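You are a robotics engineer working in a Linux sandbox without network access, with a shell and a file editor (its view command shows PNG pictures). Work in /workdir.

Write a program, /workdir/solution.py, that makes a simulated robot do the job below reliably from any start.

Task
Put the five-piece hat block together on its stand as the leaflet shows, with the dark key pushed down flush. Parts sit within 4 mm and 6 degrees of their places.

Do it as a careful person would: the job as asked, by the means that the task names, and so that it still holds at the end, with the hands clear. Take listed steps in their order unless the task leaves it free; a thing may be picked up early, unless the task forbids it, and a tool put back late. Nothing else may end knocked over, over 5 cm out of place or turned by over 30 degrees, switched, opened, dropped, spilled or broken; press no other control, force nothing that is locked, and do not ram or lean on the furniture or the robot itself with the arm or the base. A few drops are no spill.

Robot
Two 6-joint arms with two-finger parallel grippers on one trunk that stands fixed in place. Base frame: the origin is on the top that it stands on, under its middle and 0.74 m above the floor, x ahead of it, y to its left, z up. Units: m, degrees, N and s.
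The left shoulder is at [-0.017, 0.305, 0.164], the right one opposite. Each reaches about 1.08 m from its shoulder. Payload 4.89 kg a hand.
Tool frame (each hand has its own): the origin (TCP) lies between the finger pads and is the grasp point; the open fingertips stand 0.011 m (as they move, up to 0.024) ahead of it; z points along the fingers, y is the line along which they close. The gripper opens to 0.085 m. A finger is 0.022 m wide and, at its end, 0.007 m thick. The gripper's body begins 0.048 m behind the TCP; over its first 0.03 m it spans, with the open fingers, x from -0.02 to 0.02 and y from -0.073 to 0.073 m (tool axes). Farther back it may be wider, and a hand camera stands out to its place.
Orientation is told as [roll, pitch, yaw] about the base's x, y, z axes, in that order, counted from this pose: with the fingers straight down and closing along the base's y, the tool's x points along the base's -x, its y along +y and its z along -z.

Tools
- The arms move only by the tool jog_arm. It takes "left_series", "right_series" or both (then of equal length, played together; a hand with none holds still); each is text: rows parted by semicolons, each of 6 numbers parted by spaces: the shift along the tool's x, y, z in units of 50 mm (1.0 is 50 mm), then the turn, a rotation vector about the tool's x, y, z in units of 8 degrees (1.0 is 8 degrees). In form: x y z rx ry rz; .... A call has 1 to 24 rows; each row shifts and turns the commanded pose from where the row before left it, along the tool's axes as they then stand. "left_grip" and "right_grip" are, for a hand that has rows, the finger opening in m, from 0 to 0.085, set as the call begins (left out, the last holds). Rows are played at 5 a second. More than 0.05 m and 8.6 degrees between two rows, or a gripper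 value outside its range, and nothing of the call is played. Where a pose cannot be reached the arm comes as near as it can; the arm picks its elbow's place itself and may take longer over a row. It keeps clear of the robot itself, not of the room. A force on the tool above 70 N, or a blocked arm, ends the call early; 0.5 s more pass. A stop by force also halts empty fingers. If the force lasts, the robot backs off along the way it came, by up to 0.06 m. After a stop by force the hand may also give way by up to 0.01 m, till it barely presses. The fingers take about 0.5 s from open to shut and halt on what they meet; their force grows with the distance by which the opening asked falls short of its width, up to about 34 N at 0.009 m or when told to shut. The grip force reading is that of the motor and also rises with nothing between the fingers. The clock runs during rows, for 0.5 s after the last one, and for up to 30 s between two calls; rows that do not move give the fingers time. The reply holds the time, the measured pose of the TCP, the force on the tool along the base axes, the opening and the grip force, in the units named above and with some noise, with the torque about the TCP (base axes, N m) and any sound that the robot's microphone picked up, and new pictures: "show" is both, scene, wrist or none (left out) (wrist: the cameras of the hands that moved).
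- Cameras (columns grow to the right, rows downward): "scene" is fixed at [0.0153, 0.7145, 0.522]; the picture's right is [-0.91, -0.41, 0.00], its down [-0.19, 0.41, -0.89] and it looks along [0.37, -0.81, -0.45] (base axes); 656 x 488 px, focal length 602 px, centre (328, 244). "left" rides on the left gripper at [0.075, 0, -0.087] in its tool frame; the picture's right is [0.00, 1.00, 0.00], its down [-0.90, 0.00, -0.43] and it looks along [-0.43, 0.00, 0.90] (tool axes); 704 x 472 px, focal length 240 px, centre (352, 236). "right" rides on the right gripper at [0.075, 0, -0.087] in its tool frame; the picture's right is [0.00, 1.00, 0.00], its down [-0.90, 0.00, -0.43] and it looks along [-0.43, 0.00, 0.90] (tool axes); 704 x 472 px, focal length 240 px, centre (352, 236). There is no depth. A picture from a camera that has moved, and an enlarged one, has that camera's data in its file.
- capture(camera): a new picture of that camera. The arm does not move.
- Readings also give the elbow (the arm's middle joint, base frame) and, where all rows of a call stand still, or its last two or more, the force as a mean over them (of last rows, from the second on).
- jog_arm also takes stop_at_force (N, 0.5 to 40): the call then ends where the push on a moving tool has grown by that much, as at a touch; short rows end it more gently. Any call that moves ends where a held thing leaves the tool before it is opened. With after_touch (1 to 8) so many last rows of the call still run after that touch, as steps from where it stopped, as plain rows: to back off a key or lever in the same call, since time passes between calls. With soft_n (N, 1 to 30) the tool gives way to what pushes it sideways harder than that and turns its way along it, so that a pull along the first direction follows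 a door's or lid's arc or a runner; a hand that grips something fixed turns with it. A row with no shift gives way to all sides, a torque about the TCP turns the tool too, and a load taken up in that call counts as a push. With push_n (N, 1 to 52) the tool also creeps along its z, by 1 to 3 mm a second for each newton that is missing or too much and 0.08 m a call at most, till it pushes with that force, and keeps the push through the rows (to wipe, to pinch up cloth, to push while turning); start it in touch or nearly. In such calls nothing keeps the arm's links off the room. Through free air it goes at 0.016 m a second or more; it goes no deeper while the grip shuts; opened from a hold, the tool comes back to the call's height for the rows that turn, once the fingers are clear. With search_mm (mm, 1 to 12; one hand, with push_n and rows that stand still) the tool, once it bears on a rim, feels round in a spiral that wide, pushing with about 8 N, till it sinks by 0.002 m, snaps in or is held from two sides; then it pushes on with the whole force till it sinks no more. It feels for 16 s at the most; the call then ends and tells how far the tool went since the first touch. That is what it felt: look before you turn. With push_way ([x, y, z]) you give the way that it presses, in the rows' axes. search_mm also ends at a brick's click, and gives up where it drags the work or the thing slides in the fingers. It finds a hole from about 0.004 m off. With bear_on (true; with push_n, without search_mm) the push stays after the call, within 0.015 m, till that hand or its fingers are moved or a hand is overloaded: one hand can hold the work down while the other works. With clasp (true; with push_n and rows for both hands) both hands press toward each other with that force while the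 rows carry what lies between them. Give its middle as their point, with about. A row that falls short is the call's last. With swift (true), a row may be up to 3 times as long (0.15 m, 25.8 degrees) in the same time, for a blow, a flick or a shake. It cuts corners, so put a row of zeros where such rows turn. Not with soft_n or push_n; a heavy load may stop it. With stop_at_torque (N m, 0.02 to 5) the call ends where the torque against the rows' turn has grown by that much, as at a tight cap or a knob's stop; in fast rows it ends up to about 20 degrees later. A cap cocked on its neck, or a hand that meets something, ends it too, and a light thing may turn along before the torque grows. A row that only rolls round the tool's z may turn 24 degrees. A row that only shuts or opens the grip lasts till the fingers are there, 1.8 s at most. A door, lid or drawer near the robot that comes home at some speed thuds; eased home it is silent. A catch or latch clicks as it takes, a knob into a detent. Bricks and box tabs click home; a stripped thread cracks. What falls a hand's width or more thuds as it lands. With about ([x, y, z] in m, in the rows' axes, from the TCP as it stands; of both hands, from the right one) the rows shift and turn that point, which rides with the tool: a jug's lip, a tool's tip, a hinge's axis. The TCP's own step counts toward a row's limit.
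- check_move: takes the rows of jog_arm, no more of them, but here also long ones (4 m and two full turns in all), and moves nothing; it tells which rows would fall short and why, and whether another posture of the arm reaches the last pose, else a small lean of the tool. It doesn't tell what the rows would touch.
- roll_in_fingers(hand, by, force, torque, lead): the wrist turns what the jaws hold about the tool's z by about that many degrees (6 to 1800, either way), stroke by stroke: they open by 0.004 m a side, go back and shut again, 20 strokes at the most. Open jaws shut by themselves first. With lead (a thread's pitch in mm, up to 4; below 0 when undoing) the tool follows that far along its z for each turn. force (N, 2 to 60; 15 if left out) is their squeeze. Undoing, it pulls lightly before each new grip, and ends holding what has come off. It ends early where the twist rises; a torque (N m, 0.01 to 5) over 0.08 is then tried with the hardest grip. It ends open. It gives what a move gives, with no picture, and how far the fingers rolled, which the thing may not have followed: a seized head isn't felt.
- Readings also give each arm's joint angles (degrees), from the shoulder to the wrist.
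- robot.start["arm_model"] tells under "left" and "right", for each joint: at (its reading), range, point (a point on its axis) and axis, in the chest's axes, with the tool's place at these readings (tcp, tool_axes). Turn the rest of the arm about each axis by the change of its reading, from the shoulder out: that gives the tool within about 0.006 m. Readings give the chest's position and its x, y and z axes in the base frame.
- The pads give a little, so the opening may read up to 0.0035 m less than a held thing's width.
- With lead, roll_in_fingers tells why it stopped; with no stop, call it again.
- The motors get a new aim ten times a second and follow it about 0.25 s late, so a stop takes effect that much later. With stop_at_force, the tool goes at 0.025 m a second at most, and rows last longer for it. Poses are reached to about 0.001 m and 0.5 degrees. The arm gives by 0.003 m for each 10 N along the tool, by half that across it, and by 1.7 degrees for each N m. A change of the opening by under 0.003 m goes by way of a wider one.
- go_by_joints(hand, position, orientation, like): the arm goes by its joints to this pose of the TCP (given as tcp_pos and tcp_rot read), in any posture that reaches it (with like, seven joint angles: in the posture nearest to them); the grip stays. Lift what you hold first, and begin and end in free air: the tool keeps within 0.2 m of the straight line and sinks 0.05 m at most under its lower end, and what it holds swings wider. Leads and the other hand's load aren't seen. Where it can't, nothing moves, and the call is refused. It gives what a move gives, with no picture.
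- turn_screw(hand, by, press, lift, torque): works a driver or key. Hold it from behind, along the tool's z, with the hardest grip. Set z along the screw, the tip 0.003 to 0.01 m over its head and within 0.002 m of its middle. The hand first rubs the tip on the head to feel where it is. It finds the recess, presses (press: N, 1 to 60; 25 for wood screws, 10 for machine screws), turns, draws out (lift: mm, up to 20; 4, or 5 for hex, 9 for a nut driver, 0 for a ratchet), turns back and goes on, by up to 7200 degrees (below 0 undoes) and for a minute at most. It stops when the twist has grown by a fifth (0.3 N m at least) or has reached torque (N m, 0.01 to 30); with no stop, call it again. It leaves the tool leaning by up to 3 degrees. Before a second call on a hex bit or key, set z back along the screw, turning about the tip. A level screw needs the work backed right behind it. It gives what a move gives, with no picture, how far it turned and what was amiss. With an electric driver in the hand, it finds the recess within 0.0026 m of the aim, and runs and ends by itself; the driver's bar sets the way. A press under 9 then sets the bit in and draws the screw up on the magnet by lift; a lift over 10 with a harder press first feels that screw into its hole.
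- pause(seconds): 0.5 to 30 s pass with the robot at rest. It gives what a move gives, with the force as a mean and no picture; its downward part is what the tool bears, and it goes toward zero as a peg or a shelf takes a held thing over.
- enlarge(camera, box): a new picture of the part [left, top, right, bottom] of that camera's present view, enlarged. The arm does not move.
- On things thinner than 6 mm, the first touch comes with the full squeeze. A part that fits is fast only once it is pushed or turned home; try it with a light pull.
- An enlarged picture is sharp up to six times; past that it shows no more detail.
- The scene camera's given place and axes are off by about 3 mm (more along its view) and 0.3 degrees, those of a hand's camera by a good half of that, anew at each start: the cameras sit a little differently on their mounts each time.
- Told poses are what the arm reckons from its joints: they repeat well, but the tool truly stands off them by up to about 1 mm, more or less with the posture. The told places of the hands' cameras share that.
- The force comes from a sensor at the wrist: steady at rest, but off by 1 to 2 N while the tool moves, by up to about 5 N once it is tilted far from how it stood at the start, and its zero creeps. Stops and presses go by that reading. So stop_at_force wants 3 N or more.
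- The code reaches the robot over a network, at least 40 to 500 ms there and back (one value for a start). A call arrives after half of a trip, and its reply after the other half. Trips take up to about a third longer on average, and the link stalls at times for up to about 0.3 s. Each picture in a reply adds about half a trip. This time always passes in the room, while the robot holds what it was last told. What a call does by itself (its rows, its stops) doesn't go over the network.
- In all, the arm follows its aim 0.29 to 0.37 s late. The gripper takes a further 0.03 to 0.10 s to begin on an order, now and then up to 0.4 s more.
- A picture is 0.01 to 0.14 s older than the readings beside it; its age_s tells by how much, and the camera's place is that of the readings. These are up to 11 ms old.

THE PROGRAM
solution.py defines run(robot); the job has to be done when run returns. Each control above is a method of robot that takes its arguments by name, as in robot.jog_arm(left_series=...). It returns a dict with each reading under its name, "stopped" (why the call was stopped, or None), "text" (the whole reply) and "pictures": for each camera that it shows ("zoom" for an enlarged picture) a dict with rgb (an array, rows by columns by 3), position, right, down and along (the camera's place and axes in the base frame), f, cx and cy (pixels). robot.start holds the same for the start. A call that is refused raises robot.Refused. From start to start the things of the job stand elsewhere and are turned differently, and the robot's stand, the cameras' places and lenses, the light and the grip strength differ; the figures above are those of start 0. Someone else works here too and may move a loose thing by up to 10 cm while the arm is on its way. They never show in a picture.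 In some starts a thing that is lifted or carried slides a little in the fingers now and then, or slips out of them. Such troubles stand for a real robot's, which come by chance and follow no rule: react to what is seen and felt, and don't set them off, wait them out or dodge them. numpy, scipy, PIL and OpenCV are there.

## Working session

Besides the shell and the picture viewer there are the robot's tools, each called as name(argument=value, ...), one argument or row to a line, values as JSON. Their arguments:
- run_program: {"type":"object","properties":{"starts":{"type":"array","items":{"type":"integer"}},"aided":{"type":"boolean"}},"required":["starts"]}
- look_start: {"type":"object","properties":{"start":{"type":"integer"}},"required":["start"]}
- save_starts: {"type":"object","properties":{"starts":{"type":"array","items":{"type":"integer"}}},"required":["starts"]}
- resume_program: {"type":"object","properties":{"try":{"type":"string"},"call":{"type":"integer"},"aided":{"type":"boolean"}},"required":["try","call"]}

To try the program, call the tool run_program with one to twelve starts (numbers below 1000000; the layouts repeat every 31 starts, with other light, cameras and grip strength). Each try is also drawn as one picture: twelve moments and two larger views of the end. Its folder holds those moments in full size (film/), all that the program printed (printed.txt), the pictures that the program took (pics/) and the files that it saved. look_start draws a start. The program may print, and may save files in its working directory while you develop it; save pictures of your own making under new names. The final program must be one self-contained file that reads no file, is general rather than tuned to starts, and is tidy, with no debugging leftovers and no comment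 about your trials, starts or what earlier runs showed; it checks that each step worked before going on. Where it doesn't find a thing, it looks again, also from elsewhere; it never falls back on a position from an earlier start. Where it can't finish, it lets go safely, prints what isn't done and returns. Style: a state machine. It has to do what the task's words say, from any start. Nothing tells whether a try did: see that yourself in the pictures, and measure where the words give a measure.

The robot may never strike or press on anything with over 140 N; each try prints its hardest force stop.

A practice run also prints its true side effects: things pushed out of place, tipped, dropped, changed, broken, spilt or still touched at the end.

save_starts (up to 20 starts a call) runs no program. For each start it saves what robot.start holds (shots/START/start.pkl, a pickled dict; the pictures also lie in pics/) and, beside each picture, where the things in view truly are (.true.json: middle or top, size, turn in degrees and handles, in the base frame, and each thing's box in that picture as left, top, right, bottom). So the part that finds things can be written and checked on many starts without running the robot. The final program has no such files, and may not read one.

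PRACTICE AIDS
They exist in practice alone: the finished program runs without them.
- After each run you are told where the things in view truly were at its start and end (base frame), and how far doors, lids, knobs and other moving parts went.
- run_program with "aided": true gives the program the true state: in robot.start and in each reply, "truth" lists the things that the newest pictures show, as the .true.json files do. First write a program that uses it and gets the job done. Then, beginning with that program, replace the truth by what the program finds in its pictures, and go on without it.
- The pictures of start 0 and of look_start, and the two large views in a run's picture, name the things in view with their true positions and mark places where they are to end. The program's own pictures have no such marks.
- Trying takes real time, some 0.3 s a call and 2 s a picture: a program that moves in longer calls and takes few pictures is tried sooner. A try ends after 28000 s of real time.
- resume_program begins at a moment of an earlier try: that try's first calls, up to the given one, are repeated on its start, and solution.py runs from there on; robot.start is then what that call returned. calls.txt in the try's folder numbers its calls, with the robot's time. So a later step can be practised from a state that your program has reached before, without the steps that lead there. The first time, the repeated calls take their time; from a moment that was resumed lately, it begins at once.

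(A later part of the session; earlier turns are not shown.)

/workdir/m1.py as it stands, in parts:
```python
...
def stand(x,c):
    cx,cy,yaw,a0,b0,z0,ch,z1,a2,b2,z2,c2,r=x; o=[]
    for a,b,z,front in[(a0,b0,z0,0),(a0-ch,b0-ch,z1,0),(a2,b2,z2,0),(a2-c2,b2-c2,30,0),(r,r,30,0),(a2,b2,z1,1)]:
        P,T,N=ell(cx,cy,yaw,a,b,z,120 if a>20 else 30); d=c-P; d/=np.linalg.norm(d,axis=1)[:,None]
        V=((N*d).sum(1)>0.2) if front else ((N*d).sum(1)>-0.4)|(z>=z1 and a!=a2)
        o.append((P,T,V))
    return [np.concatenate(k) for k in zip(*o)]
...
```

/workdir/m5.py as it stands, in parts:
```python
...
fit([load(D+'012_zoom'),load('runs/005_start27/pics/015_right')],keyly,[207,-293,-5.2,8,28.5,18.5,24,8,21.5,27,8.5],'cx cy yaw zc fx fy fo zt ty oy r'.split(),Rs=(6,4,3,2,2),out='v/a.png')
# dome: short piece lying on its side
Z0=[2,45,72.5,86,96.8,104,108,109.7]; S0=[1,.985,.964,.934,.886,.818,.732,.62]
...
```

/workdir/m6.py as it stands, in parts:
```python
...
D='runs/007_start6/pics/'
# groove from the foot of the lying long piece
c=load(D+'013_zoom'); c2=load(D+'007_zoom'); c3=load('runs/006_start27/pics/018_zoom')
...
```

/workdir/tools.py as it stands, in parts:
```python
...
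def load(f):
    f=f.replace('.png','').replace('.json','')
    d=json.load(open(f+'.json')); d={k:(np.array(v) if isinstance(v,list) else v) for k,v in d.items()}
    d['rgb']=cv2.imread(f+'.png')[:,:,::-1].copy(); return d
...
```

View /workdir/v/m.png

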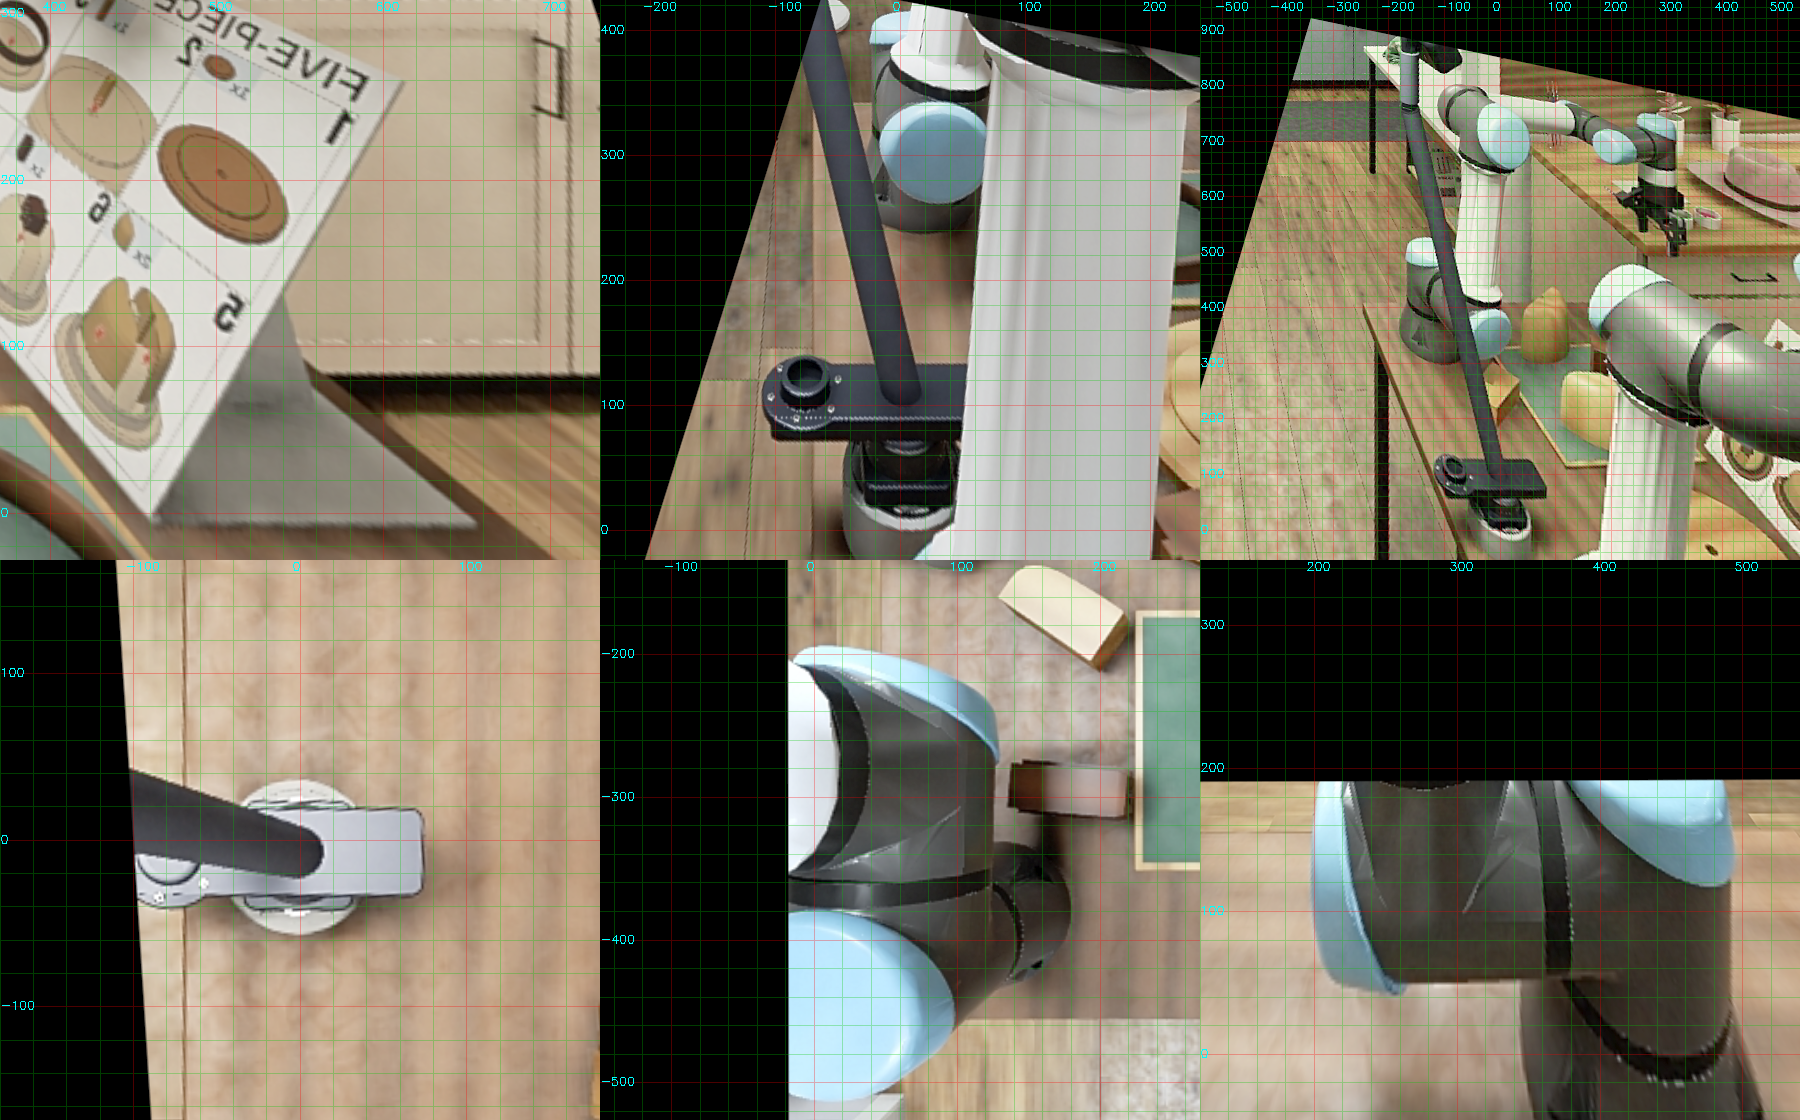

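```bash
cd /workdir; mkdir -p src; cat > src/a_head.py <<'E'
"""Assembles the five-piece hat block on its stand.

The leaflet's order is: brass peg, oval collar, two short pieces, two long pieces, dark key.
Things are found by fitting edge models to the hand cameras' pictures, every motion is checked
against a model of both arms and of the table, and the job itself is the state machine in Job.
Lengths are in metres and angles in degrees, unless a line says otherwise. Poses are 4x4 matrices.
"""
import itertools
from dataclasses import dataclass, field

import cv2
import numpy as np
from scipy.ndimage import maximum_filter
from scipy.spatial import ConvexHull
from scipy.spatial.transform import Rotation

MM = 0.001
UP = np.array([0.0, 0.0, 1.0])
HANDS = ("left", "right")


# ---------------------------------------------------------------------------------------------
# Poses
# ---------------------------------------------------------------------------------------------

def pose_of(place=(0, 0, 0), axes=None):
    pose = np.eye(4)
    pose[:3, 3] = place
    if axes is not None:
        pose[:3, :3] = axes
    return pose


def shift(x=0.0, y=0.0, z=0.0):
    return pose_of((x, y, z))


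def turn(order, *angles):
    return pose_of(axes=Rotation.from_euler(order, np.squeeze(angles), degrees=True).as_matrix())


def inverse(pose):
    return pose_of(-pose[:3, :3].T @ pose[:3, 3], pose[:3, :3].T)


def apply(pose, points):
    return np.asarray(points) @ pose[:3, :3].T + pose[:3, 3]


def unit(vectors):
    return vectors / (np.linalg.norm(vectors, axis=-1, keepdims=True) + 1e-12)


def dot(a, b):
    return (a * b).sum(-1)


def nudged(pose, twist, pivot):
    """The pose shifted by twist[:3] and turned about the pivot by twist[3:] (radians)."""
    axes = cv2.Rodrigues(np.asarray(twist[3:], float))[0]
    return pose_of(pivot + twist[:3] - axes @ pivot, axes) @ pose


def twist_between(start, end, point=(0, 0, 0)):
    """The shift of a point of the frame, and the frame's turn (radians), from start to end."""
    spin = Rotation.from_matrix(end[:3, :3] @ start[:3, :3].T).as_rotvec()
    return np.r_[apply(end, point) - apply(start, point), spin]


def gap(start, end, point=(0, 0, 0)):
    """Distance and angle between two poses."""
    twist = twist_between(start, end, point)
    return np.linalg.norm(twist[:3]), np.degrees(np.linalg.norm(twist[3:]))


def straight(start, end, steps):
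    """Poses on the straight way from start (left out) to end."""
    twist = twist_between(start, end)
    return [nudged(start, twist * k / steps, start[:3, 3]) for k in range(1, steps + 1)]


def tilt_of(pose):
    return np.degrees(np.arccos(np.clip(pose[2, 2], -1, 1)))


def heading_of(pose):
    return np.degrees(np.arctan2(pose[1, 0], pose[0, 0]))


FINGERS_DOWN = turn("y", 180)

E
cat > src/b_shapes.py <<'E'

# ---------------------------------------------------------------------------------------------
# Shapes
# ---------------------------------------------------------------------------------------------

def sphere_directions(count):
    height = 1 - (2 * np.arange(count) + 1) / count
    angle = np.arange(count) * np.pi * (3 - 5 ** 0.5)
    radius = np.sqrt(1 - height ** 2)
    return np.stack([radius * np.cos(angle), radius * np.sin(angle), height], 1)


class Solid:
    """A convex body, as the planes that bound it."""

    def __init__(self, corners_mm):
        corners = np.reshape(corners_mm, (-1, 3)) * MM
        hull = ConvexHull(corners)
        faces = unit(np.unique(np.round(hull.equations[:, :3], 3), axis=0))
        self.normals = np.vstack([faces, sphere_directions(60)]).astype(np.float32)
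        self.offsets = (corners @ self.normals.T).max(0).astype(np.float32)
        self.faces = len(faces)
        self.centre = (corners.min(0) + corners.max(0)) / 2
        self.radius = np.linalg.norm(corners - self.centre, axis=1).max()

    def distance(self, points):
        return (points.astype(np.float32) @ self.normals.T - self.offsets).max(1)

    def hides(self, points, eye):
        """Which of the points have the body between them and the eye."""
        rays = unit(eye - points)
        offset = self.centre - points
        along = dot(offset, rays).clip(0)
        hidden = np.linalg.norm(offset - rays * along[:, None], axis=1) < self.radius
        if hidden.any():
            normals = self.normals[:self.faces].T
            room = self.offsets[:self.faces] - 0.4 * MM - points[hidden] @ normals
            rate = rays[hidden] @ normals
            reach = room / np.where(np.abs(rate) < 1e-9, 1e-9, rate)
            enter = np.where(rate < -1e-9, reach, 0).max(1)
            hidden[hidden] = enter < np.where(rate >= -1e-9, reach, np.inf).min(1)
        return hidden


class Shape:
    """A body skinned over a stack of anticlockwise rings (mm), with points along its edges.

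    rests: the turns that lay it on a side on which it can lie; twins: the turns that leave it
    looking the same.
    """

    def __init__(self, name, rings, solids, rests=(), twins=(), spacing=2.5, hides_itself=False):
        rings = np.array(rings, float) * MM
        self.name, self.hides_itself = name, hides_itself
        self.solids = [Solid(corners) for corners in solids]
        self.rests, self.twins = [np.eye(4), *rests], [np.eye(4), *twins]
        corners = rings.reshape(-1, 3)
        self.corners = corners[ConvexHull(corners).vertices]
        self.centre = (corners.min(0) + corners.max(0)) / 2
        self.radius = np.linalg.norm(corners - self.centre, axis=1).max()
        self.height = corners[:, 2].max()

        beside = np.roll(rings, -1, 1)
        faces = unit(np.cross(beside[1:] - rings[:-1], rings[1:] - beside[:-1]))
        lid = np.broadcast_to(UP, faces[:1].shape)
        below, above = (faces[-1:], faces[:1]) if np.allclose(rings[0], rings[-1]) else (-lid, lid)
        skin = np.concatenate([below, faces, above])
        start, end, first, second = (np.vstack([a.reshape(-1, 3), b.reshape(-1, 3)]) for a, b in (
            (rings, rings[:-1]), (beside, rings[1:]), (skin[1:], np.roll(faces, 1, 1)), (skin[:-1], faces)))
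        length = np.linalg.norm(end - start, axis=1) * (dot(first, second) < 0.99999)
        total = np.cumsum(length)
        marks = np.arange(spacing * MM / 2, total[-1], spacing * MM)
        edge = np.searchsorted(total, marks)
        self.tangents = unit(end - start)[edge]
        self.points = end[edge] - self.tangents * (total[edge] - marks)[:, None]
        self.first, self.second = first[edge], second[edge]
        self.sharp = dot(self.first, self.second) < np.cos(np.radians(32))
        self.convex = dot(np.cross(self.first, self.second), self.tangents) > 0
        coarse = np.unique(np.round(self.points / 0.014), axis=0, return_index=True)[1]
        self.outline = self.points[coarse]

    def edges_seen_from(self, eye):
        """Indices of the edge points that show as outline or crease from the eye."""
        rays = eye - self.points
        first, second = dot(self.first, rays) > 0, dot(self.second, rays) > 0
        seen = np.flatnonzero((self.convex & (first != second)) | (self.sharp & first & second))
        for solid in self.solids if self.hides_itself else ():
            seen = seen[~solid.hides(self.points[seen], eye)]
        return seen


def oval(a, b, z, count=48):
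    angle = np.arange(count) * 2 * np.pi / count
    return np.stack([a * np.cos(angle), b * np.sin(angle), np.full(count, z)], 1)


def oblong(a, b, z):
    return np.array([(a, -b, z), (a, b, z), (-a, b, z), (-a, -b, z)], float)


# The crown is an oval of 94 by 80 mm half-axes that narrows upward: (height in mm, scale).
CROWN = ((0, 0.982), (1.6, 1), (28, 0.997), (50, 0.986), (70, 0.968), (85.8, 0.934), (96.8, 0.885),
         (103.9, 0.82), (108.3, 0.73), (110, 0.61))
HALF_TURN = turn("z", 180)


def make_short():
    rings = []
    for z, scale in CROWN:
        arc = [(94 * np.sqrt(scale ** 2 - (y / 80) ** 2), y, z) for y in np.linspace(-21.5, 21.5, 5)]
        rings.append([*arc, (32, 21.5, z), (32, -21.5, z)])
    return Shape("short piece", rings, [rings], rests=[turn("x", 90), turn("x", -90), turn("y", -90), turn("y", 87)])


def make_long():
    def ring(z, scale, count):
        angle = np.linspace(-1, 1, count) * np.arccos(22 / (80 * scale))
        return [(-94 * scale * np.sin(a), 80 * scale * np.cos(a), z) for a in angle]

    rings = [ring(z, scale, 21) + [(-7, 22, z), (-7, 28, z), (7, 28, z), (7, 22, z)] for z, scale in CROWN]
    solid = [ring(*CROWN[k], 9) for k in (0, 3, 5, 7, 9)]
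    return Shape("long piece", rings, [solid], rests=[turn("x", 90), turn("x", -88)])


def make_key():
    def ring(z, inset, rib):
        a, b, c = 31.5 - inset, 21.5 - inset, 27 - inset
        half = [(a, -b), (a, b), (rib, b), (rib, c), (-rib, c), (-rib, b)]
        return [(side * x, side * y, z) for side in (1, -1) for x, y in half]

    rings = np.array([ring(0, 3, 6), ring(8, 0, 6), ring(109.3, 0, 6), ring(110, 0.6, 5.4)])
    return Shape("key", rings, [rings[:, [0, 1, 6, 7]], rings[:, [3, 4, 9, 10]]], twins=[HALF_TURN], hides_itself=True,
                 rests=[turn("y", 90), turn("x", 90), turn("yx", 0, 90) @ turn("z", 12), turn("x", 90) @ turn("z", -12)])


def make_peg():
    rings = [oval(r, r, z, 20) for r, z in ((6.5, 0), (8, 1.5), (8, 46.5), (6.5, 48))]
    return Shape("peg", rings, [rings], rests=[turn("y", 90)], spacing=1.5)


def make_collar():
    rings = np.array([oval(95 + d, 81 + d, z) for d, z in ((0, 0), (12, 0), (12, 22), (10, 24), (2, 24), (0, 22), (0, 0))])
    solids = [rings[:, np.arange(k, k + 4) % 48] for k in range(0, 48, 3)]
    return Shape("collar", rings, solids, twins=[HALF_TURN], spacing=4)


def make_stand():
    steps = ((34, 0), (34, 18), (29, 24), (0, 24), (0, 28), (-2, 30))
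    rings = np.array([oval(94 + d, 80 + d, z) for d, z in steps] + [oval(8.5, 8.5, 30), oval(8.5, 8.5, 29.9)])
    return Shape("stand", rings, [rings[:3, ::2], rings[3:6, ::2]], twins=[HALF_TURN], spacing=4, hides_itself=True)


def make_leaflet():
    rings = [[(x + 3, -210, z), (x + 3, 210, z), (x, 210, z), (x, -210, z)] for x, z in ((-95, 2), (57, 264))]
    return Shape("leaflet", rings, [np.vstack([*rings, oblong(97, 210, 0)])], spacing=8)


SHORT, LONG, KEY, PEG = make_short(), make_long(), make_key(), make_peg()
COLLAR, STAND, LEAFLET = make_collar(), make_stand(), make_leaflet()
PLATEAU, RIM, BOARD = 0.030, 0.024, 0.008


@dataclass(eq=False)
class Part:
    shape: Shape
    pose: np.ndarray = None
    seat: np.ndarray = None     # its place on the stand, once it has been put there

    @property
    def centre(self):
        return apply(self.pose, self.shape.centre)

    @property
    def lowest(self):
        return apply(self.pose, self.shape.corners)[:, 2].min()

    def distance(self, points, radii=0.0, within=0.05):
        """The least distance of some balls from the part, or `within` if none is nearer."""
        local, radii = apply(inverse(self.pose), points), np.broadcast_to(radii, len(points))
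        near = np.linalg.norm(local - self.shape.centre, axis=1) - radii < self.shape.radius + within
        local, radii, least = local[near], radii[near], within
        for solid in self.shape.solids:
            near = np.linalg.norm(local - solid.centre, axis=1) - radii < solid.radius + least
            if near.any():
                least = min(least, (solid.distance(local[near]) - radii[near]).min())
        return least

    def hides(self, points, eye):
        back = inverse(self.pose)
        local, eye = apply(back, points), apply(back, eye)
        hidden = np.zeros(len(points), bool)
        for solid in self.shape.solids:
            hidden |= solid.hides(local, eye)
        return hidden

E
cat > src/c_arm.py <<'E'

# ---------------------------------------------------------------------------------------------
# The arms: kinematics, and their bodies as balls (rows of x, y, z, radius)
# ---------------------------------------------------------------------------------------------

UPPER_ARM, FOREARM, WRIST_SIDE, WRIST_LINK, TOOL_LENGTH = 0.425, 0.392, 0.134, 0.100, 0.2424
SHOULDER = np.array([0.06, -0.42, 0.164])       # of the right arm; the left is its mirror image
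JOINT_LOW = np.array([-165, -90, 12, -60, 22, -170])
JOINT_HIGH = np.array([165, 107, 160, 265, 158, 170])
WIDE_OPEN = 0.085
CAMERA = pose_of((0.075, 0, -0.087), np.array([(0, 1, 0), (-0.9026, 0, -0.4305), (-0.4305, 0, 0.9026)]).T)


def ball_row(start, end, radius, count):
    return np.c_[np.linspace(start, end, count), np.full(count, radius)]


MAST = np.vstack([ball_row((0, 0, 0.02), (0, 0, 0.06), 0.047, 2),
                  ball_row((-0.1, -0.014, 0.102), (0.06, -0.014, 0.102), 0.017, 11),
                  ball_row((-0.1, 0.014, 0.102), (0.06, 0.014, 0.102), 0.017, 11),
                  ball_row((0, 0, 0.11), (-0.16, 0, 0.72), 0.022, 24)])


def fingertip(width):
    """How far the fingertips stand ahead of the TCP at this opening."""
    return np.sqrt(0.057 ** 2 - (width / 2 - 0.006) ** 2) - 0.0326


def hand_balls(width):
    """The gripper in the tool frame. The last two balls are its camera."""
    y, z, rows = width / 2 / MM, fingertip(width) / MM, []
    rows.append(ball_row((-7, y + 3.5, z - 4), (7, y + 3.5, z - 4), 4, 3))
    for x in (-1, 1):
        rows.append(ball_row((4.5 * x, y + 6.8, z - 12), (4.5 * x, y + 6.8, z - 39), 6.8, 4))
        rows.append(ball_row((6 * x, y + 9, z - 47), (6 * x, y + 25, z - 51), 8.5, 2))
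        rows.append(ball_row((5 * x, y + 27, z - 60), (5 * x, 57 + y / 5, -66 - 0.55 * y), 8.5, 4))
        rows.append(ball_row((11 * x, y + 2, z - 56), (11 * x, 13, -82), 8, 4))
        rows.append(np.array([(5 * x, 10, -62, 14), (0, 24, -82, 21), (16 * x, 16, -110, 17)]))
    half = np.vstack(rows)
    rest = [(0, 0, -128, 40), (0, 0, -155, 42), (-41, 0, -94, 18), (-41, 0, -112, 18), (55, 0, -113, 10), (81, 0, -99, 25)]
    return np.vstack([half, half * (1, -1, 1, 1), rest]) * MM


class Kinematics:
    """One arm, elbow up. Joint angles come as rows of six."""

    def __init__(self, hand):
        self.mirror = np.array([1.0, -1.0 if hand == "left" else 1.0, 1.0])
        self.flip = np.outer(np.r_[self.mirror, 1], np.r_[self.mirror, 1])

    @staticmethod
    def links(joints):
        q = np.radians(np.atleast_2d(joints)).T[..., None]
        out = np.cos(q[0]) * (1, 0, 0) + np.sin(q[0]) * (0, 1, 0)
        side = np.cross(UP, out)
        elbow = SHOULDER + UPPER_ARM * (np.sin(q[1]) * out + np.cos(q[1]) * UP)
        wrist = elbow + FOREARM * (np.sin(q[1] + q[2]) * out + np.cos(q[1] + q[2]) * UP)
        dip = q[1] + q[2] - q[3]
        link = np.cos(dip) * out - np.sin(dip) * UP
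        z = np.cos(q[4]) * side - np.sin(q[4]) * (np.sin(dip) * out + np.cos(dip) * UP)
        x = -np.cos(q[5]) * link - np.sin(q[5]) * np.cross(z, link)
        return out, side, elbow, wrist, link, x, z

    def tool(self, joints):
        _, side, _, wrist, link, x, z = self.links(joints)
        poses = np.tile(np.eye(4), (len(z), 1, 1))
        poses[:, :3] = np.stack([x, np.cross(z, x), z, wrist + WRIST_SIDE * side + WRIST_LINK * link + TOOL_LENGTH * z], 2)
        return poses * self.flip

    def joints(self, poses):
        """Joint angles for tool poses; NaN where the arm cannot get there."""
        poses = np.reshape(poses, (-1, 4, 4)) * self.flip
        x, z = poses[:, :3, 0], poses[:, :3, 2]
        centre = poses[:, :3, 3] - TOOL_LENGTH * z - SHOULDER
        with np.errstate(invalid="ignore"):
            q0 = np.arctan2(centre[:, 1], centre[:, 0]) - np.arcsin(WRIST_SIDE / np.hypot(centre[:, 0], centre[:, 1]))
            out = np.stack([np.cos(q0), np.sin(q0), 0 * q0], 1)
            dip = np.arctan2(-dot(z, out), -z[:, 2])
            link = np.cos(dip)[:, None] * out - np.sin(dip)[:, None] * UP
            far, high = dot(centre - WRIST_LINK * link, out), centre[:, 2] - WRIST_LINK * link[:, 2]
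            q2 = np.arccos((far ** 2 + high ** 2 - UPPER_ARM ** 2 - FOREARM ** 2) / (2 * UPPER_ARM * FOREARM))
            q1 = np.arctan2(far, high) - np.arctan2(FOREARM * np.sin(q2), UPPER_ARM + FOREARM * np.cos(q2))
            q4 = np.arccos(dot(z, np.cross(UP, out)))
            q5 = np.arctan2(-dot(np.cross(z, link), x), -dot(link, x))
        return np.degrees(np.stack([q0, q1, q2, q1 + q2 - dip, q4, q5], 1))

    def body(self, joints):
        """Balls of the arm for each row of joints: (base and shoulder, upper arm, forearm and wrist)."""
        out, side, elbow, wrist, link, _, z = self.links(joints)
        shoulder = SHOULDER + 0 * side
        centre = wrist + WRIST_SIDE * side + WRIST_LINK * link

        def row(start, end, radius, count):
            places = np.linspace(start, end, count, axis=1) * self.mirror
            return np.concatenate([places, np.full((*places.shape[:2], 1), radius)], 2)

        cap = [shoulder + 0.188 * side + 0.041 * (np.sin(a) * out - np.cos(a) * UP) for a in (-0.6, 0, 0.6)]
        root = [row(shoulder - 0.15 * UP, shoulder - 0.15 * UP, 0.077, 1), row(shoulder - 0.09 * UP, shoulder + 0.02 * UP, 0.063, 4),
                row(shoulder + 0.04 * side, shoulder + 0.16 * side, 0.061, 7), *(row(p, p, 0.02, 1) for p in cap)]
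        upper = [row(shoulder + 0.138 * side + 0.15 * (elbow - shoulder), elbow + 0.138 * side, 0.056, 9),
                 row(elbow, elbow + 0.16 * side, 0.062, 4)]
        outer = [row(0.85 * elbow + 0.15 * wrist, wrist, 0.046, 9), row(wrist - 0.02 * side, wrist + WRIST_SIDE * side, 0.046, 5),
                 row(centre - 0.13 * link, centre, 0.046, 4), row(centre - 0.03 * z, centre + 0.065 * z, 0.045, 4)]
        return tuple(np.concatenate(rows, 1) for rows in (root, upper, outer))


def carried_balls(poses, balls):
    """Balls given in the tool frame, at each of the tool's poses."""
    poses = np.reshape(poses, (-1, 4, 4))
    places = balls[:, :3] @ poses[:, :3, :3].transpose(0, 2, 1) + poses[:, None, :3, 3]
    return np.concatenate([places, np.broadcast_to(balls[:, 3:], (*places.shape[:2], 1))], 2)


def ball_gap(some, others, within=0.05):
    """The least distance between two sets of balls, or `within` if none is nearer."""
    for _ in range(2):
        low, high = (others[:, :3] - others[:, 3:]).min(0) - within, (others[:, :3] + others[:, 3:]).max(0) + within
        near = some[((some[:, :3] + some[:, 3:] > low) & (some[:, :3] - some[:, 3:] < high)).all(1)]
        if not len(near):
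            return within
        some, others = others, near
    return min(within, (cdist(some[:, :3], others[:, :3]) - some[:, 3:] - others[:, 3]).min())

E
sed -i 's/^from scipy.spatial import ConvexHull/from scipy.spatial import ConvexHull\nfrom scipy.spatial.distance import cdist/' src/a_head.py
cat src/a_head.py src/b_shapes.py src/c_arm.py > /tmp/lib.py; cat > /tmp/t.py <<'E'
import sys,time; sys.path.insert(0,'/tmp'); t=time.time()
from lib import *
print(time.time()-t)
for s in (SHORT,LONG,KEY,PEG,COLLAR,STAND,LEAFLET): print(s.name,len(s.points),s.sharp.sum(),s.convex.mean().round(2),len(s.outline),[x.faces for x in s.solids][:3],s.centre)
import pickle
for s in range(0,31,3):
    d=pickle.load(open(f'/workdir/shots/{s}/start.pkl','rb'))
    for h in HANDS:
        k=Kinematics(h); T=pose_of(d[h+'_tcp_pos'])@turn('xyz',*d[h+'_tcp_rot'])@FINGERS_DOWN
        c=d['pictures'][h]; C=pose_of(c['position'],np.stack([c['right'],c['down'],c['along']],1))
        tw=twist_between(CAMERA,inverse(T)@C)
        print(s,h,(k.joints(T)[0]-np.delete(d[h+'_joint angles'],2)).round(1),abs(k.tool(k.joints(T))[0]-T).max().round(6),(tw[:3]*1000).round(1),np.degrees(tw[3:]).round(2))
E
python3 /tmp/t.py
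```

```text
0.36961984634399414
short piece 619 323 1.0 94 [75] [0.063 0.    0.055]
long piece 2169 583 0.96 201 [65] [0.    0.051 0.055]
key 887 802 0.8 88 [14, 12] [0.    0.    0.055]
peg 778 121 1.0 20 [62] [0.    0.    0.024]
collar 1621 1025 0.82 243 [16, 16, 16] [0.    0.    0.012]
stand 1389 996 0.89 248 [74, 74] [0.    0.    0.015]
leaflet 363 363 1.0 115 [6] [-0.0175  0.      0.133 ]
0 left [ 0.  -0.  -0.  -0.  -0.1  0. ] 0.0 [ 1.4 -0.6 -1.1] [-0.12 -0.04  0.04]
0 right [ 0. -0.  0. -0.  0.  0.] 0.0 [-0.5  0.  -0.1] [-0.09 -0.01  0.02]
3 left [ 0.  -0.   0.  -0.1  0.1  0. ] 0.0 [-0.4  1.5 -1. ] [ 0.03 -0.01 -0.04]
3 right [-0. -0.  0. -0.  0. -0.] 0.0 [ 0.1 -0.3 -0.1] [ 0.02 -0.03 -0.05]
6 left [ 0.  -0.  -0.  -0.1  0.   0. ] 0.0 [ 0.3  1.2 -1.1] [ 0.04  0.01 -0.08]
6 right [ 0.   0.  -0.1 -0.   0.   0. ] 0.0 [ 0.3 -0.5 -0. ] [ 0.01  0.01 -0.07]
9 left [ 0.  -0.  -0.  -0.   0.  -0.1] 0.0 [ 0.6  1.3 -0.9] [ 0.    0.1  -0.11]
9 right [-0.   0.  -0.1 -0.1 -0.   0.1] 0.0 [ 0.1 -0.6  0.2] [ 0.    0.05 -0.09]
12 left [ 0. -0.  0. -0.  0.  0.] 0.0 [ 0.2 -1.3 -1. ] [ 0.04  0.01 -0.07]
12 right [-0.  -0.  -0.1 -0.1  0.  -0. ] 0.0 [-0.   0.4  0.3] [ 0.03 -0.06 -0.08]
15 left [-0.   0.   0.  -0.   0.   0.1] 0.0 [ 1.2  0.7 -0.9] [ 0.05  0.07 -0.01]
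15 right [ 0.   0.1 -0.1 -0.1  0.   0. ] 0.0 [-0.  -0.6  0.1] [-0.01 -0.01 -0.08]
18 left [ 0.  -0.  -0.  -0.   0.  -0.1] 0.0 [ 1.1 -0.3 -0.9] [ 0.02  0.07 -0.12]
18 right [ 0.   0.  -0.1 -0.   0.   0. ] 0.0 [-0.  0.  0.] [-0.02  0.03 -0.05]
21 left [ 0.  -0.1 -0.  -0.1  0.1  0. ] 0.0 [-0.7  1.2 -0.8] [-0.04  0.12 -0.05]
21 right [ 0.  -0.   0.  -0.   0.  -0.1] 0.0 [ 0.4 -0.2  0.1] [-0.03  0.09 -0.03]
24 left [ 0.1 -0.  -0.  -0.1  0.   0.1] 0.0 [ 0.7 -1.6 -1. ] [ 0.06 -0.05 -0.03]
24 right [-0.  -0.  -0.  -0.   0.   0.1] 0.0 [-0.3  0.3 -0. ] [ 0.07 -0.06 -0.06]
27 left [-0.   0.  -0.1 -0.   0.  -0. ] 0.0 [-1.1  0.8 -1.1] [-0.05  0.03 -0.05]
27 right [-0.1 -0.  -0.1 -0.2  0.  -0.1] 0.0 [0.7 0.2 0.2] [-0.09 -0.01 -0.05]
30 left [ 0.  -0.1 -0.  -0.   0.   0. ] 0.0 [ 0.7 -1.3 -1.1] [0.03 0.05 0.07]
30 right [ 0.  -0.  -0.1 -0.1  0.   0. ] 0.0 [-0.4  0.2  0.4] [ 0.02 -0.    0.  ]
```

```bash
cd /workdir && ls -la . src dev runs && cat src/a_head.py src/b_shapes.py
```

```text
.:
total 88
drwxr-xr-x  9 agent agent 4096 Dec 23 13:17 .
drwxr-xr-x 22 root  root  4096 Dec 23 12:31 ..
drwxr-xr-x  2 agent agent 4096 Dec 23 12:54 dev
-rw-r--r--  1 agent agent  673 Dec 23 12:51 m1.py
-rw-r--r--  1 agent agent  679 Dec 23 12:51 m2.py
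-rw-r--r--  1 agent agent  810 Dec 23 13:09 m3.py
-rw-r--r--  1 agent agent 2352 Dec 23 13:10 m4.py
-rw-r--r--  1 agent agent 1570 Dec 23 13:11 m5.py
-rw-r--r--  1 agent agent  515 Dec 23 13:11 m6.py
-rw-r--r--  1 agent agent 1450 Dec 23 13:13 m7.py
-rw-r--r--  1 agent agent 3138 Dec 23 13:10 meas.py
-rw-r--r--  1 agent agent  694 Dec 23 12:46 mont.py
drwxr-xr-x  2 agent agent 4096 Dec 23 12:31 pics
drwxr-xr-x  7 agent agent 4096 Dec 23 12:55 runs
drwxr-xr-x 33 agent agent 4096 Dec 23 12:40 shots
-rw-r--r--  1 agent agent 4934 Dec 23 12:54 solution.py
drwxr-xr-x  2 agent agent 4096 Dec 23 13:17 src
drwxr-xr-x  3 agent agent 4096 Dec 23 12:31 start0
-rw-r--r--  1 agent agent  853 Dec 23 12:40 tab.py
-rw-r--r--  1 agent agent  883 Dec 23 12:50 tools.py
drwxr-xr-x  2 agent agent 4096 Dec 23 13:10 v

dev:
total 16
drwxr-xr-x 2 agent agent 4096 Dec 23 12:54 .
drwxr-xr-x 9 agent agent 4096 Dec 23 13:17 ..
-rw-r--r-- 1 agent agent 1305 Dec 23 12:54 kin0.py
-rw-r--r-- 1 agent agent 2197 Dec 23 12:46 x0.py

runs:
total 28
drwxr-xr-x 7 agent agent 4096 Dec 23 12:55 .
drwxr-xr-x 9 agent agent 4096 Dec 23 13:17 ..
drwxr-xr-x 3 agent agent 4096 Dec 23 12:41 003_start6
drwxr-xr-x 4 agent agent 4096 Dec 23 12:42 004_start7
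drwxr-xr-x 4 agent agent 4096 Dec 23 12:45 005_start27
drwxr-xr-x 4 agent agent 4096 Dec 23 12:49 006_start27
drwxr-xr-x 4 agent agent 4096 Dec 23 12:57 007_start6

src:
total 32
drwxr-xr-x 2 agent agent 4096 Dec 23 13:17 .
drwxr-xr-x 9 agent agent 4096 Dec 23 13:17 ..
-rw-r--r-- 1 agent agent 2796 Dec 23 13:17 a_head.py
-rw-r--r-- 1 agent agent 8923 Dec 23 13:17 b_shapes.py
-rw-r--r-- 1 agent agent 6826 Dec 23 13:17 c_arm.py
"""Assembles the five-piece hat block on its stand.

The leaflet's order is: brass peg, oval collar, two short pieces, two long pieces, dark key.
Things are found by fitting edge models to the hand cameras' pictures, every motion is checked
against a model of both arms and of the table, and the job itself is the state machine in Job.
Lengths are in metres and angles in degrees, unless a line says otherwise. Poses are 4x4 matrices.
"""
import itertools
from dataclasses import dataclass, field

import cv2
import numpy as np
from scipy.ndimage import maximum_filter
from scipy.spatial import ConvexHull
from scipy.spatial.distance import cdist
from scipy.spatial.transform import Rotation

MM = 0.001
UP = np.array([0.0, 0.0, 1.0])
HANDS = ("left", "right")


# ---------------------------------------------------------------------------------------------
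# Poses
# ---------------------------------------------------------------------------------------------

def pose_of(place=(0, 0, 0), axes=None):
    pose = np.eye(4)
    pose[:3, 3] = place
    if axes is not None:
        pose[:3, :3] = axes
    return pose


def shift(x=0.0, y=0.0, z=0.0):
    return pose_of((x, y, z))


def turn(order, *angles):
    return pose_of(axes=Rotation.from_euler(order, np.squeeze(angles), degrees=True).as_matrix())


def inverse(pose):
    return pose_of(-pose[:3, :3].T @ pose[:3, 3], pose[:3, :3].T)


def apply(pose, points):
    return np.asarray(points) @ pose[:3, :3].T + pose[:3, 3]


def unit(vectors):
    return vectors / (np.linalg.norm(vectors, axis=-1, keepdims=True) + 1e-12)


def dot(a, b):
    return (a * b).sum(-1)


def nudged(pose, twist, pivot):
    """The pose shifted by twist[:3] and turned about the pivot by twist[3:] (radians)."""
    axes = cv2.Rodrigues(np.asarray(twist[3:], float))[0]
    return pose_of(pivot + twist[:3] - axes @ pivot, axes) @ pose


def twist_between(start, end, point=(0, 0, 0)):
    """The shift of a point of the frame, and the frame's turn (radians), from start to end."""
    spin = Rotation.from_matrix(end[:3, :3] @ start[:3, :3].T).as_rotvec()
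    return np.r_[apply(end, point) - apply(start, point), spin]


def gap(start, end, point=(0, 0, 0)):
    """Distance and angle between two poses."""
    twist = twist_between(start, end, point)
    return np.linalg.norm(twist[:3]), np.degrees(np.linalg.norm(twist[3:]))


def straight(start, end, steps):
    """Poses on the straight way from start (left out) to end."""
    twist = twist_between(start, end)
    return [nudged(start, twist * k / steps, start[:3, 3]) for k in range(1, steps + 1)]


def tilt_of(pose):
    return np.degrees(np.arccos(np.clip(pose[2, 2], -1, 1)))


def heading_of(pose):
    return np.degrees(np.arctan2(pose[1, 0], pose[0, 0]))


FINGERS_DOWN = turn("y", 180)


# ---------------------------------------------------------------------------------------------
# Shapes
# ---------------------------------------------------------------------------------------------

def sphere_directions(count):
    height = 1 - (2 * np.arange(count) + 1) / count
    angle = np.arange(count) * np.pi * (3 - 5 ** 0.5)
    radius = np.sqrt(1 - height ** 2)
    return np.stack([radius * np.cos(angle), radius * np.sin(angle), height], 1)


class Solid:
    """A convex body, as the planes that bound it."""

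    def __init__(self, corners_mm):
        corners = np.reshape(corners_mm, (-1, 3)) * MM
        hull = ConvexHull(corners)
        faces = unit(np.unique(np.round(hull.equations[:, :3], 3), axis=0))
        self.normals = np.vstack([faces, sphere_directions(60)]).astype(np.float32)
        self.offsets = (corners @ self.normals.T).max(0).astype(np.float32)
        self.faces = len(faces)
        self.centre = (corners.min(0) + corners.max(0)) / 2
        self.radius = np.linalg.norm(corners - self.centre, axis=1).max()

    def distance(self, points):
        return (points.astype(np.float32) @ self.normals.T - self.offsets).max(1)

    def hides(self, points, eye):
        """Which of the points have the body between them and the eye."""
        rays = unit(eye - points)
        offset = self.centre - points
        along = dot(offset, rays).clip(0)
        hidden = np.linalg.norm(offset - rays * along[:, None], axis=1) < self.radius
        if hidden.any():
            normals = self.normals[:self.faces].T
            room = self.offsets[:self.faces] - 0.4 * MM - points[hidden] @ normals
            rate = rays[hidden] @ normals
            reach = room / np.where(np.abs(rate) < 1e-9, 1e-9, rate)
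            enter = np.where(rate < -1e-9, reach, 0).max(1)
            hidden[hidden] = enter < np.where(rate >= -1e-9, reach, np.inf).min(1)
        return hidden


class Shape:
    """A body skinned over a stack of anticlockwise rings (mm), with points along its edges.

    rests: the turns that lay it on a side on which it can lie; twins: the turns that leave it
    looking the same.
    """

    def __init__(self, name, rings, solids, rests=(), twins=(), spacing=2.5, hides_itself=False):
        rings = np.array(rings, float) * MM
        self.name, self.hides_itself = name, hides_itself
        self.solids = [Solid(corners) for corners in solids]
        self.rests, self.twins = [np.eye(4), *rests], [np.eye(4), *twins]
        corners = rings.reshape(-1, 3)
        self.corners = corners[ConvexHull(corners).vertices]
        self.centre = (corners.min(0) + corners.max(0)) / 2
        self.radius = np.linalg.norm(corners - self.centre, axis=1).max()
        self.height = corners[:, 2].max()

        beside = np.roll(rings, -1, 1)
        faces = unit(np.cross(beside[1:] - rings[:-1], rings[1:] - beside[:-1]))
        lid = np.broadcast_to(UP, faces[:1].shape)
        below, above = (faces[-1:], faces[:1]) if np.allclose(rings[0], rings[-1]) else (-lid, lid)
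        skin = np.concatenate([below, faces, above])
        start, end, first, second = (np.vstack([a.reshape(-1, 3), b.reshape(-1, 3)]) for a, b in (
            (rings, rings[:-1]), (beside, rings[1:]), (skin[1:], np.roll(faces, 1, 1)), (skin[:-1], faces)))
        length = np.linalg.norm(end - start, axis=1) * (dot(first, second) < 0.99999)
        total = np.cumsum(length)
        marks = np.arange(spacing * MM / 2, total[-1], spacing * MM)
        edge = np.searchsorted(total, marks)
        self.tangents = unit(end - start)[edge]
        self.points = end[edge] - self.tangents * (total[edge] - marks)[:, None]
        self.first, self.second = first[edge], second[edge]
        self.sharp = dot(self.first, self.second) < np.cos(np.radians(32))
        self.convex = dot(np.cross(self.first, self.second), self.tangents) > 0
        coarse = np.unique(np.round(self.points / 0.014), axis=0, return_index=True)[1]
        self.outline = self.points[coarse]

    def edges_seen_from(self, eye):
        """Indices of the edge points that show as outline or crease from the eye."""
        rays = eye - self.points
        first, second = dot(self.first, rays) > 0, dot(self.second, rays) > 0
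        seen = np.flatnonzero((self.convex & (first != second)) | (self.sharp & first & second))
        for solid in self.solids if self.hides_itself else ():
            seen = seen[~solid.hides(self.points[seen], eye)]
        return seen


def oval(a, b, z, count=48):
    angle = np.arange(count) * 2 * np.pi / count
    return np.stack([a * np.cos(angle), b * np.sin(angle), np.full(count, z)], 1)


def oblong(a, b, z):
    return np.array([(a, -b, z), (a, b, z), (-a, b, z), (-a, -b, z)], float)


# The crown is an oval of 94 by 80 mm half-axes that narrows upward: (height in mm, scale).
CROWN = ((0, 0.982), (1.6, 1), (28, 0.997), (50, 0.986), (70, 0.968), (85.8, 0.934), (96.8, 0.885),
         (103.9, 0.82), (108.3, 0.73), (110, 0.61))
HALF_TURN = turn("z", 180)


def make_short():
    rings = []
    for z, scale in CROWN:
        arc = [(94 * np.sqrt(scale ** 2 - (y / 80) ** 2), y, z) for y in np.linspace(-21.5, 21.5, 5)]
        rings.append([*arc, (32, 21.5, z), (32, -21.5, z)])
    return Shape("short piece", rings, [rings], rests=[turn("x", 90), turn("x", -90), turn("y", -90), turn("y", 87)])


def make_long():
    def ring(z, scale, count):
        angle = np.linspace(-1, 1, count) * np.arccos(22 / (80 * scale))
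        return [(-94 * scale * np.sin(a), 80 * scale * np.cos(a), z) for a in angle]

    rings = [ring(z, scale, 21) + [(-7, 22, z), (-7, 28, z), (7, 28, z), (7, 22, z)] for z, scale in CROWN]
    solid = [ring(*CROWN[k], 9) for k in (0, 3, 5, 7, 9)]
    return Shape("long piece", rings, [solid], rests=[turn("x", 90), turn("x", -88)])


def make_key():
    def ring(z, inset, rib):
        a, b, c = 31.5 - inset, 21.5 - inset, 27 - inset
        half = [(a, -b), (a, b), (rib, b), (rib, c), (-rib, c), (-rib, b)]
        return [(side * x, side * y, z) for side in (1, -1) for x, y in half]

    rings = np.array([ring(0, 3, 6), ring(8, 0, 6), ring(109.3, 0, 6), ring(110, 0.6, 5.4)])
    return Shape("key", rings, [rings[:, [0, 1, 6, 7]], rings[:, [3, 4, 9, 10]]], twins=[HALF_TURN], hides_itself=True,
                 rests=[turn("y", 90), turn("x", 90), turn("yx", 0, 90) @ turn("z", 12), turn("x", 90) @ turn("z", -12)])


def make_peg():
    rings = [oval(r, r, z, 20) for r, z in ((6.5, 0), (8, 1.5), (8, 46.5), (6.5, 48))]
    return Shape("peg", rings, [rings], rests=[turn("y", 90)], spacing=1.5)


def make_collar():
    rings = np.array([oval(95 + d, 81 + d, z) for d, z in ((0, 0), (12, 0), (12, 22), (10, 24), (2, 24), (0, 22), (0, 0))])
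    solids = [rings[:, np.arange(k, k + 4) % 48] for k in range(0, 48, 3)]
    return Shape("collar", rings, solids, twins=[HALF_TURN], spacing=4)


def make_stand():
    steps = ((34, 0), (34, 18), (29, 24), (0, 24), (0, 28), (-2, 30))
    rings = np.array([oval(94 + d, 80 + d, z) for d, z in steps] + [oval(8.5, 8.5, 30), oval(8.5, 8.5, 29.9)])
    return Shape("stand", rings, [rings[:3, ::2], rings[3:6, ::2]], twins=[HALF_TURN], spacing=4, hides_itself=True)


def make_leaflet():
    rings = [[(x + 3, -210, z), (x + 3, 210, z), (x, 210, z), (x, -210, z)] for x, z in ((-95, 2), (57, 264))]
    return Shape("leaflet", rings, [np.vstack([*rings, oblong(97, 210, 0)])], spacing=8)


SHORT, LONG, KEY, PEG = make_short(), make_long(), make_key(), make_peg()
COLLAR, STAND, LEAFLET = make_collar(), make_stand(), make_leaflet()
PLATEAU, RIM, BOARD = 0.030, 0.024, 0.008


@dataclass(eq=False)
class Part:
    shape: Shape
    pose: np.ndarray = None
    seat: np.ndarray = None     # its place on the stand, once it has been put there

    @property
    def centre(self):
        return apply(self.pose, self.shape.centre)

    @property
    def lowest(self):
        return apply(self.pose, self.shape.corners)[:, 2].min()

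    def distance(self, points, radii=0.0, within=0.05):
        """The least distance of some balls from the part, or `within` if none is nearer."""
        local, radii = apply(inverse(self.pose), points), np.broadcast_to(radii, len(points))
        near = np.linalg.norm(local - self.shape.centre, axis=1) - radii < self.shape.radius + within
        local, radii, least = local[near], radii[near], within
        for solid in self.shape.solids:
            near = np.linalg.norm(local - solid.centre, axis=1) - radii < solid.radius + least
            if near.any():
                least = min(least, (solid.distance(local[near]) - radii[near]).min())
        return least

    def hides(self, points, eye):
        back = inverse(self.pose)
        local, eye = apply(back, points), apply(back, eye)
        hidden = np.zeros(len(points), bool)
        for solid in self.shape.solids:
            hidden |= solid.hides(local, eye)
        return hidden
```

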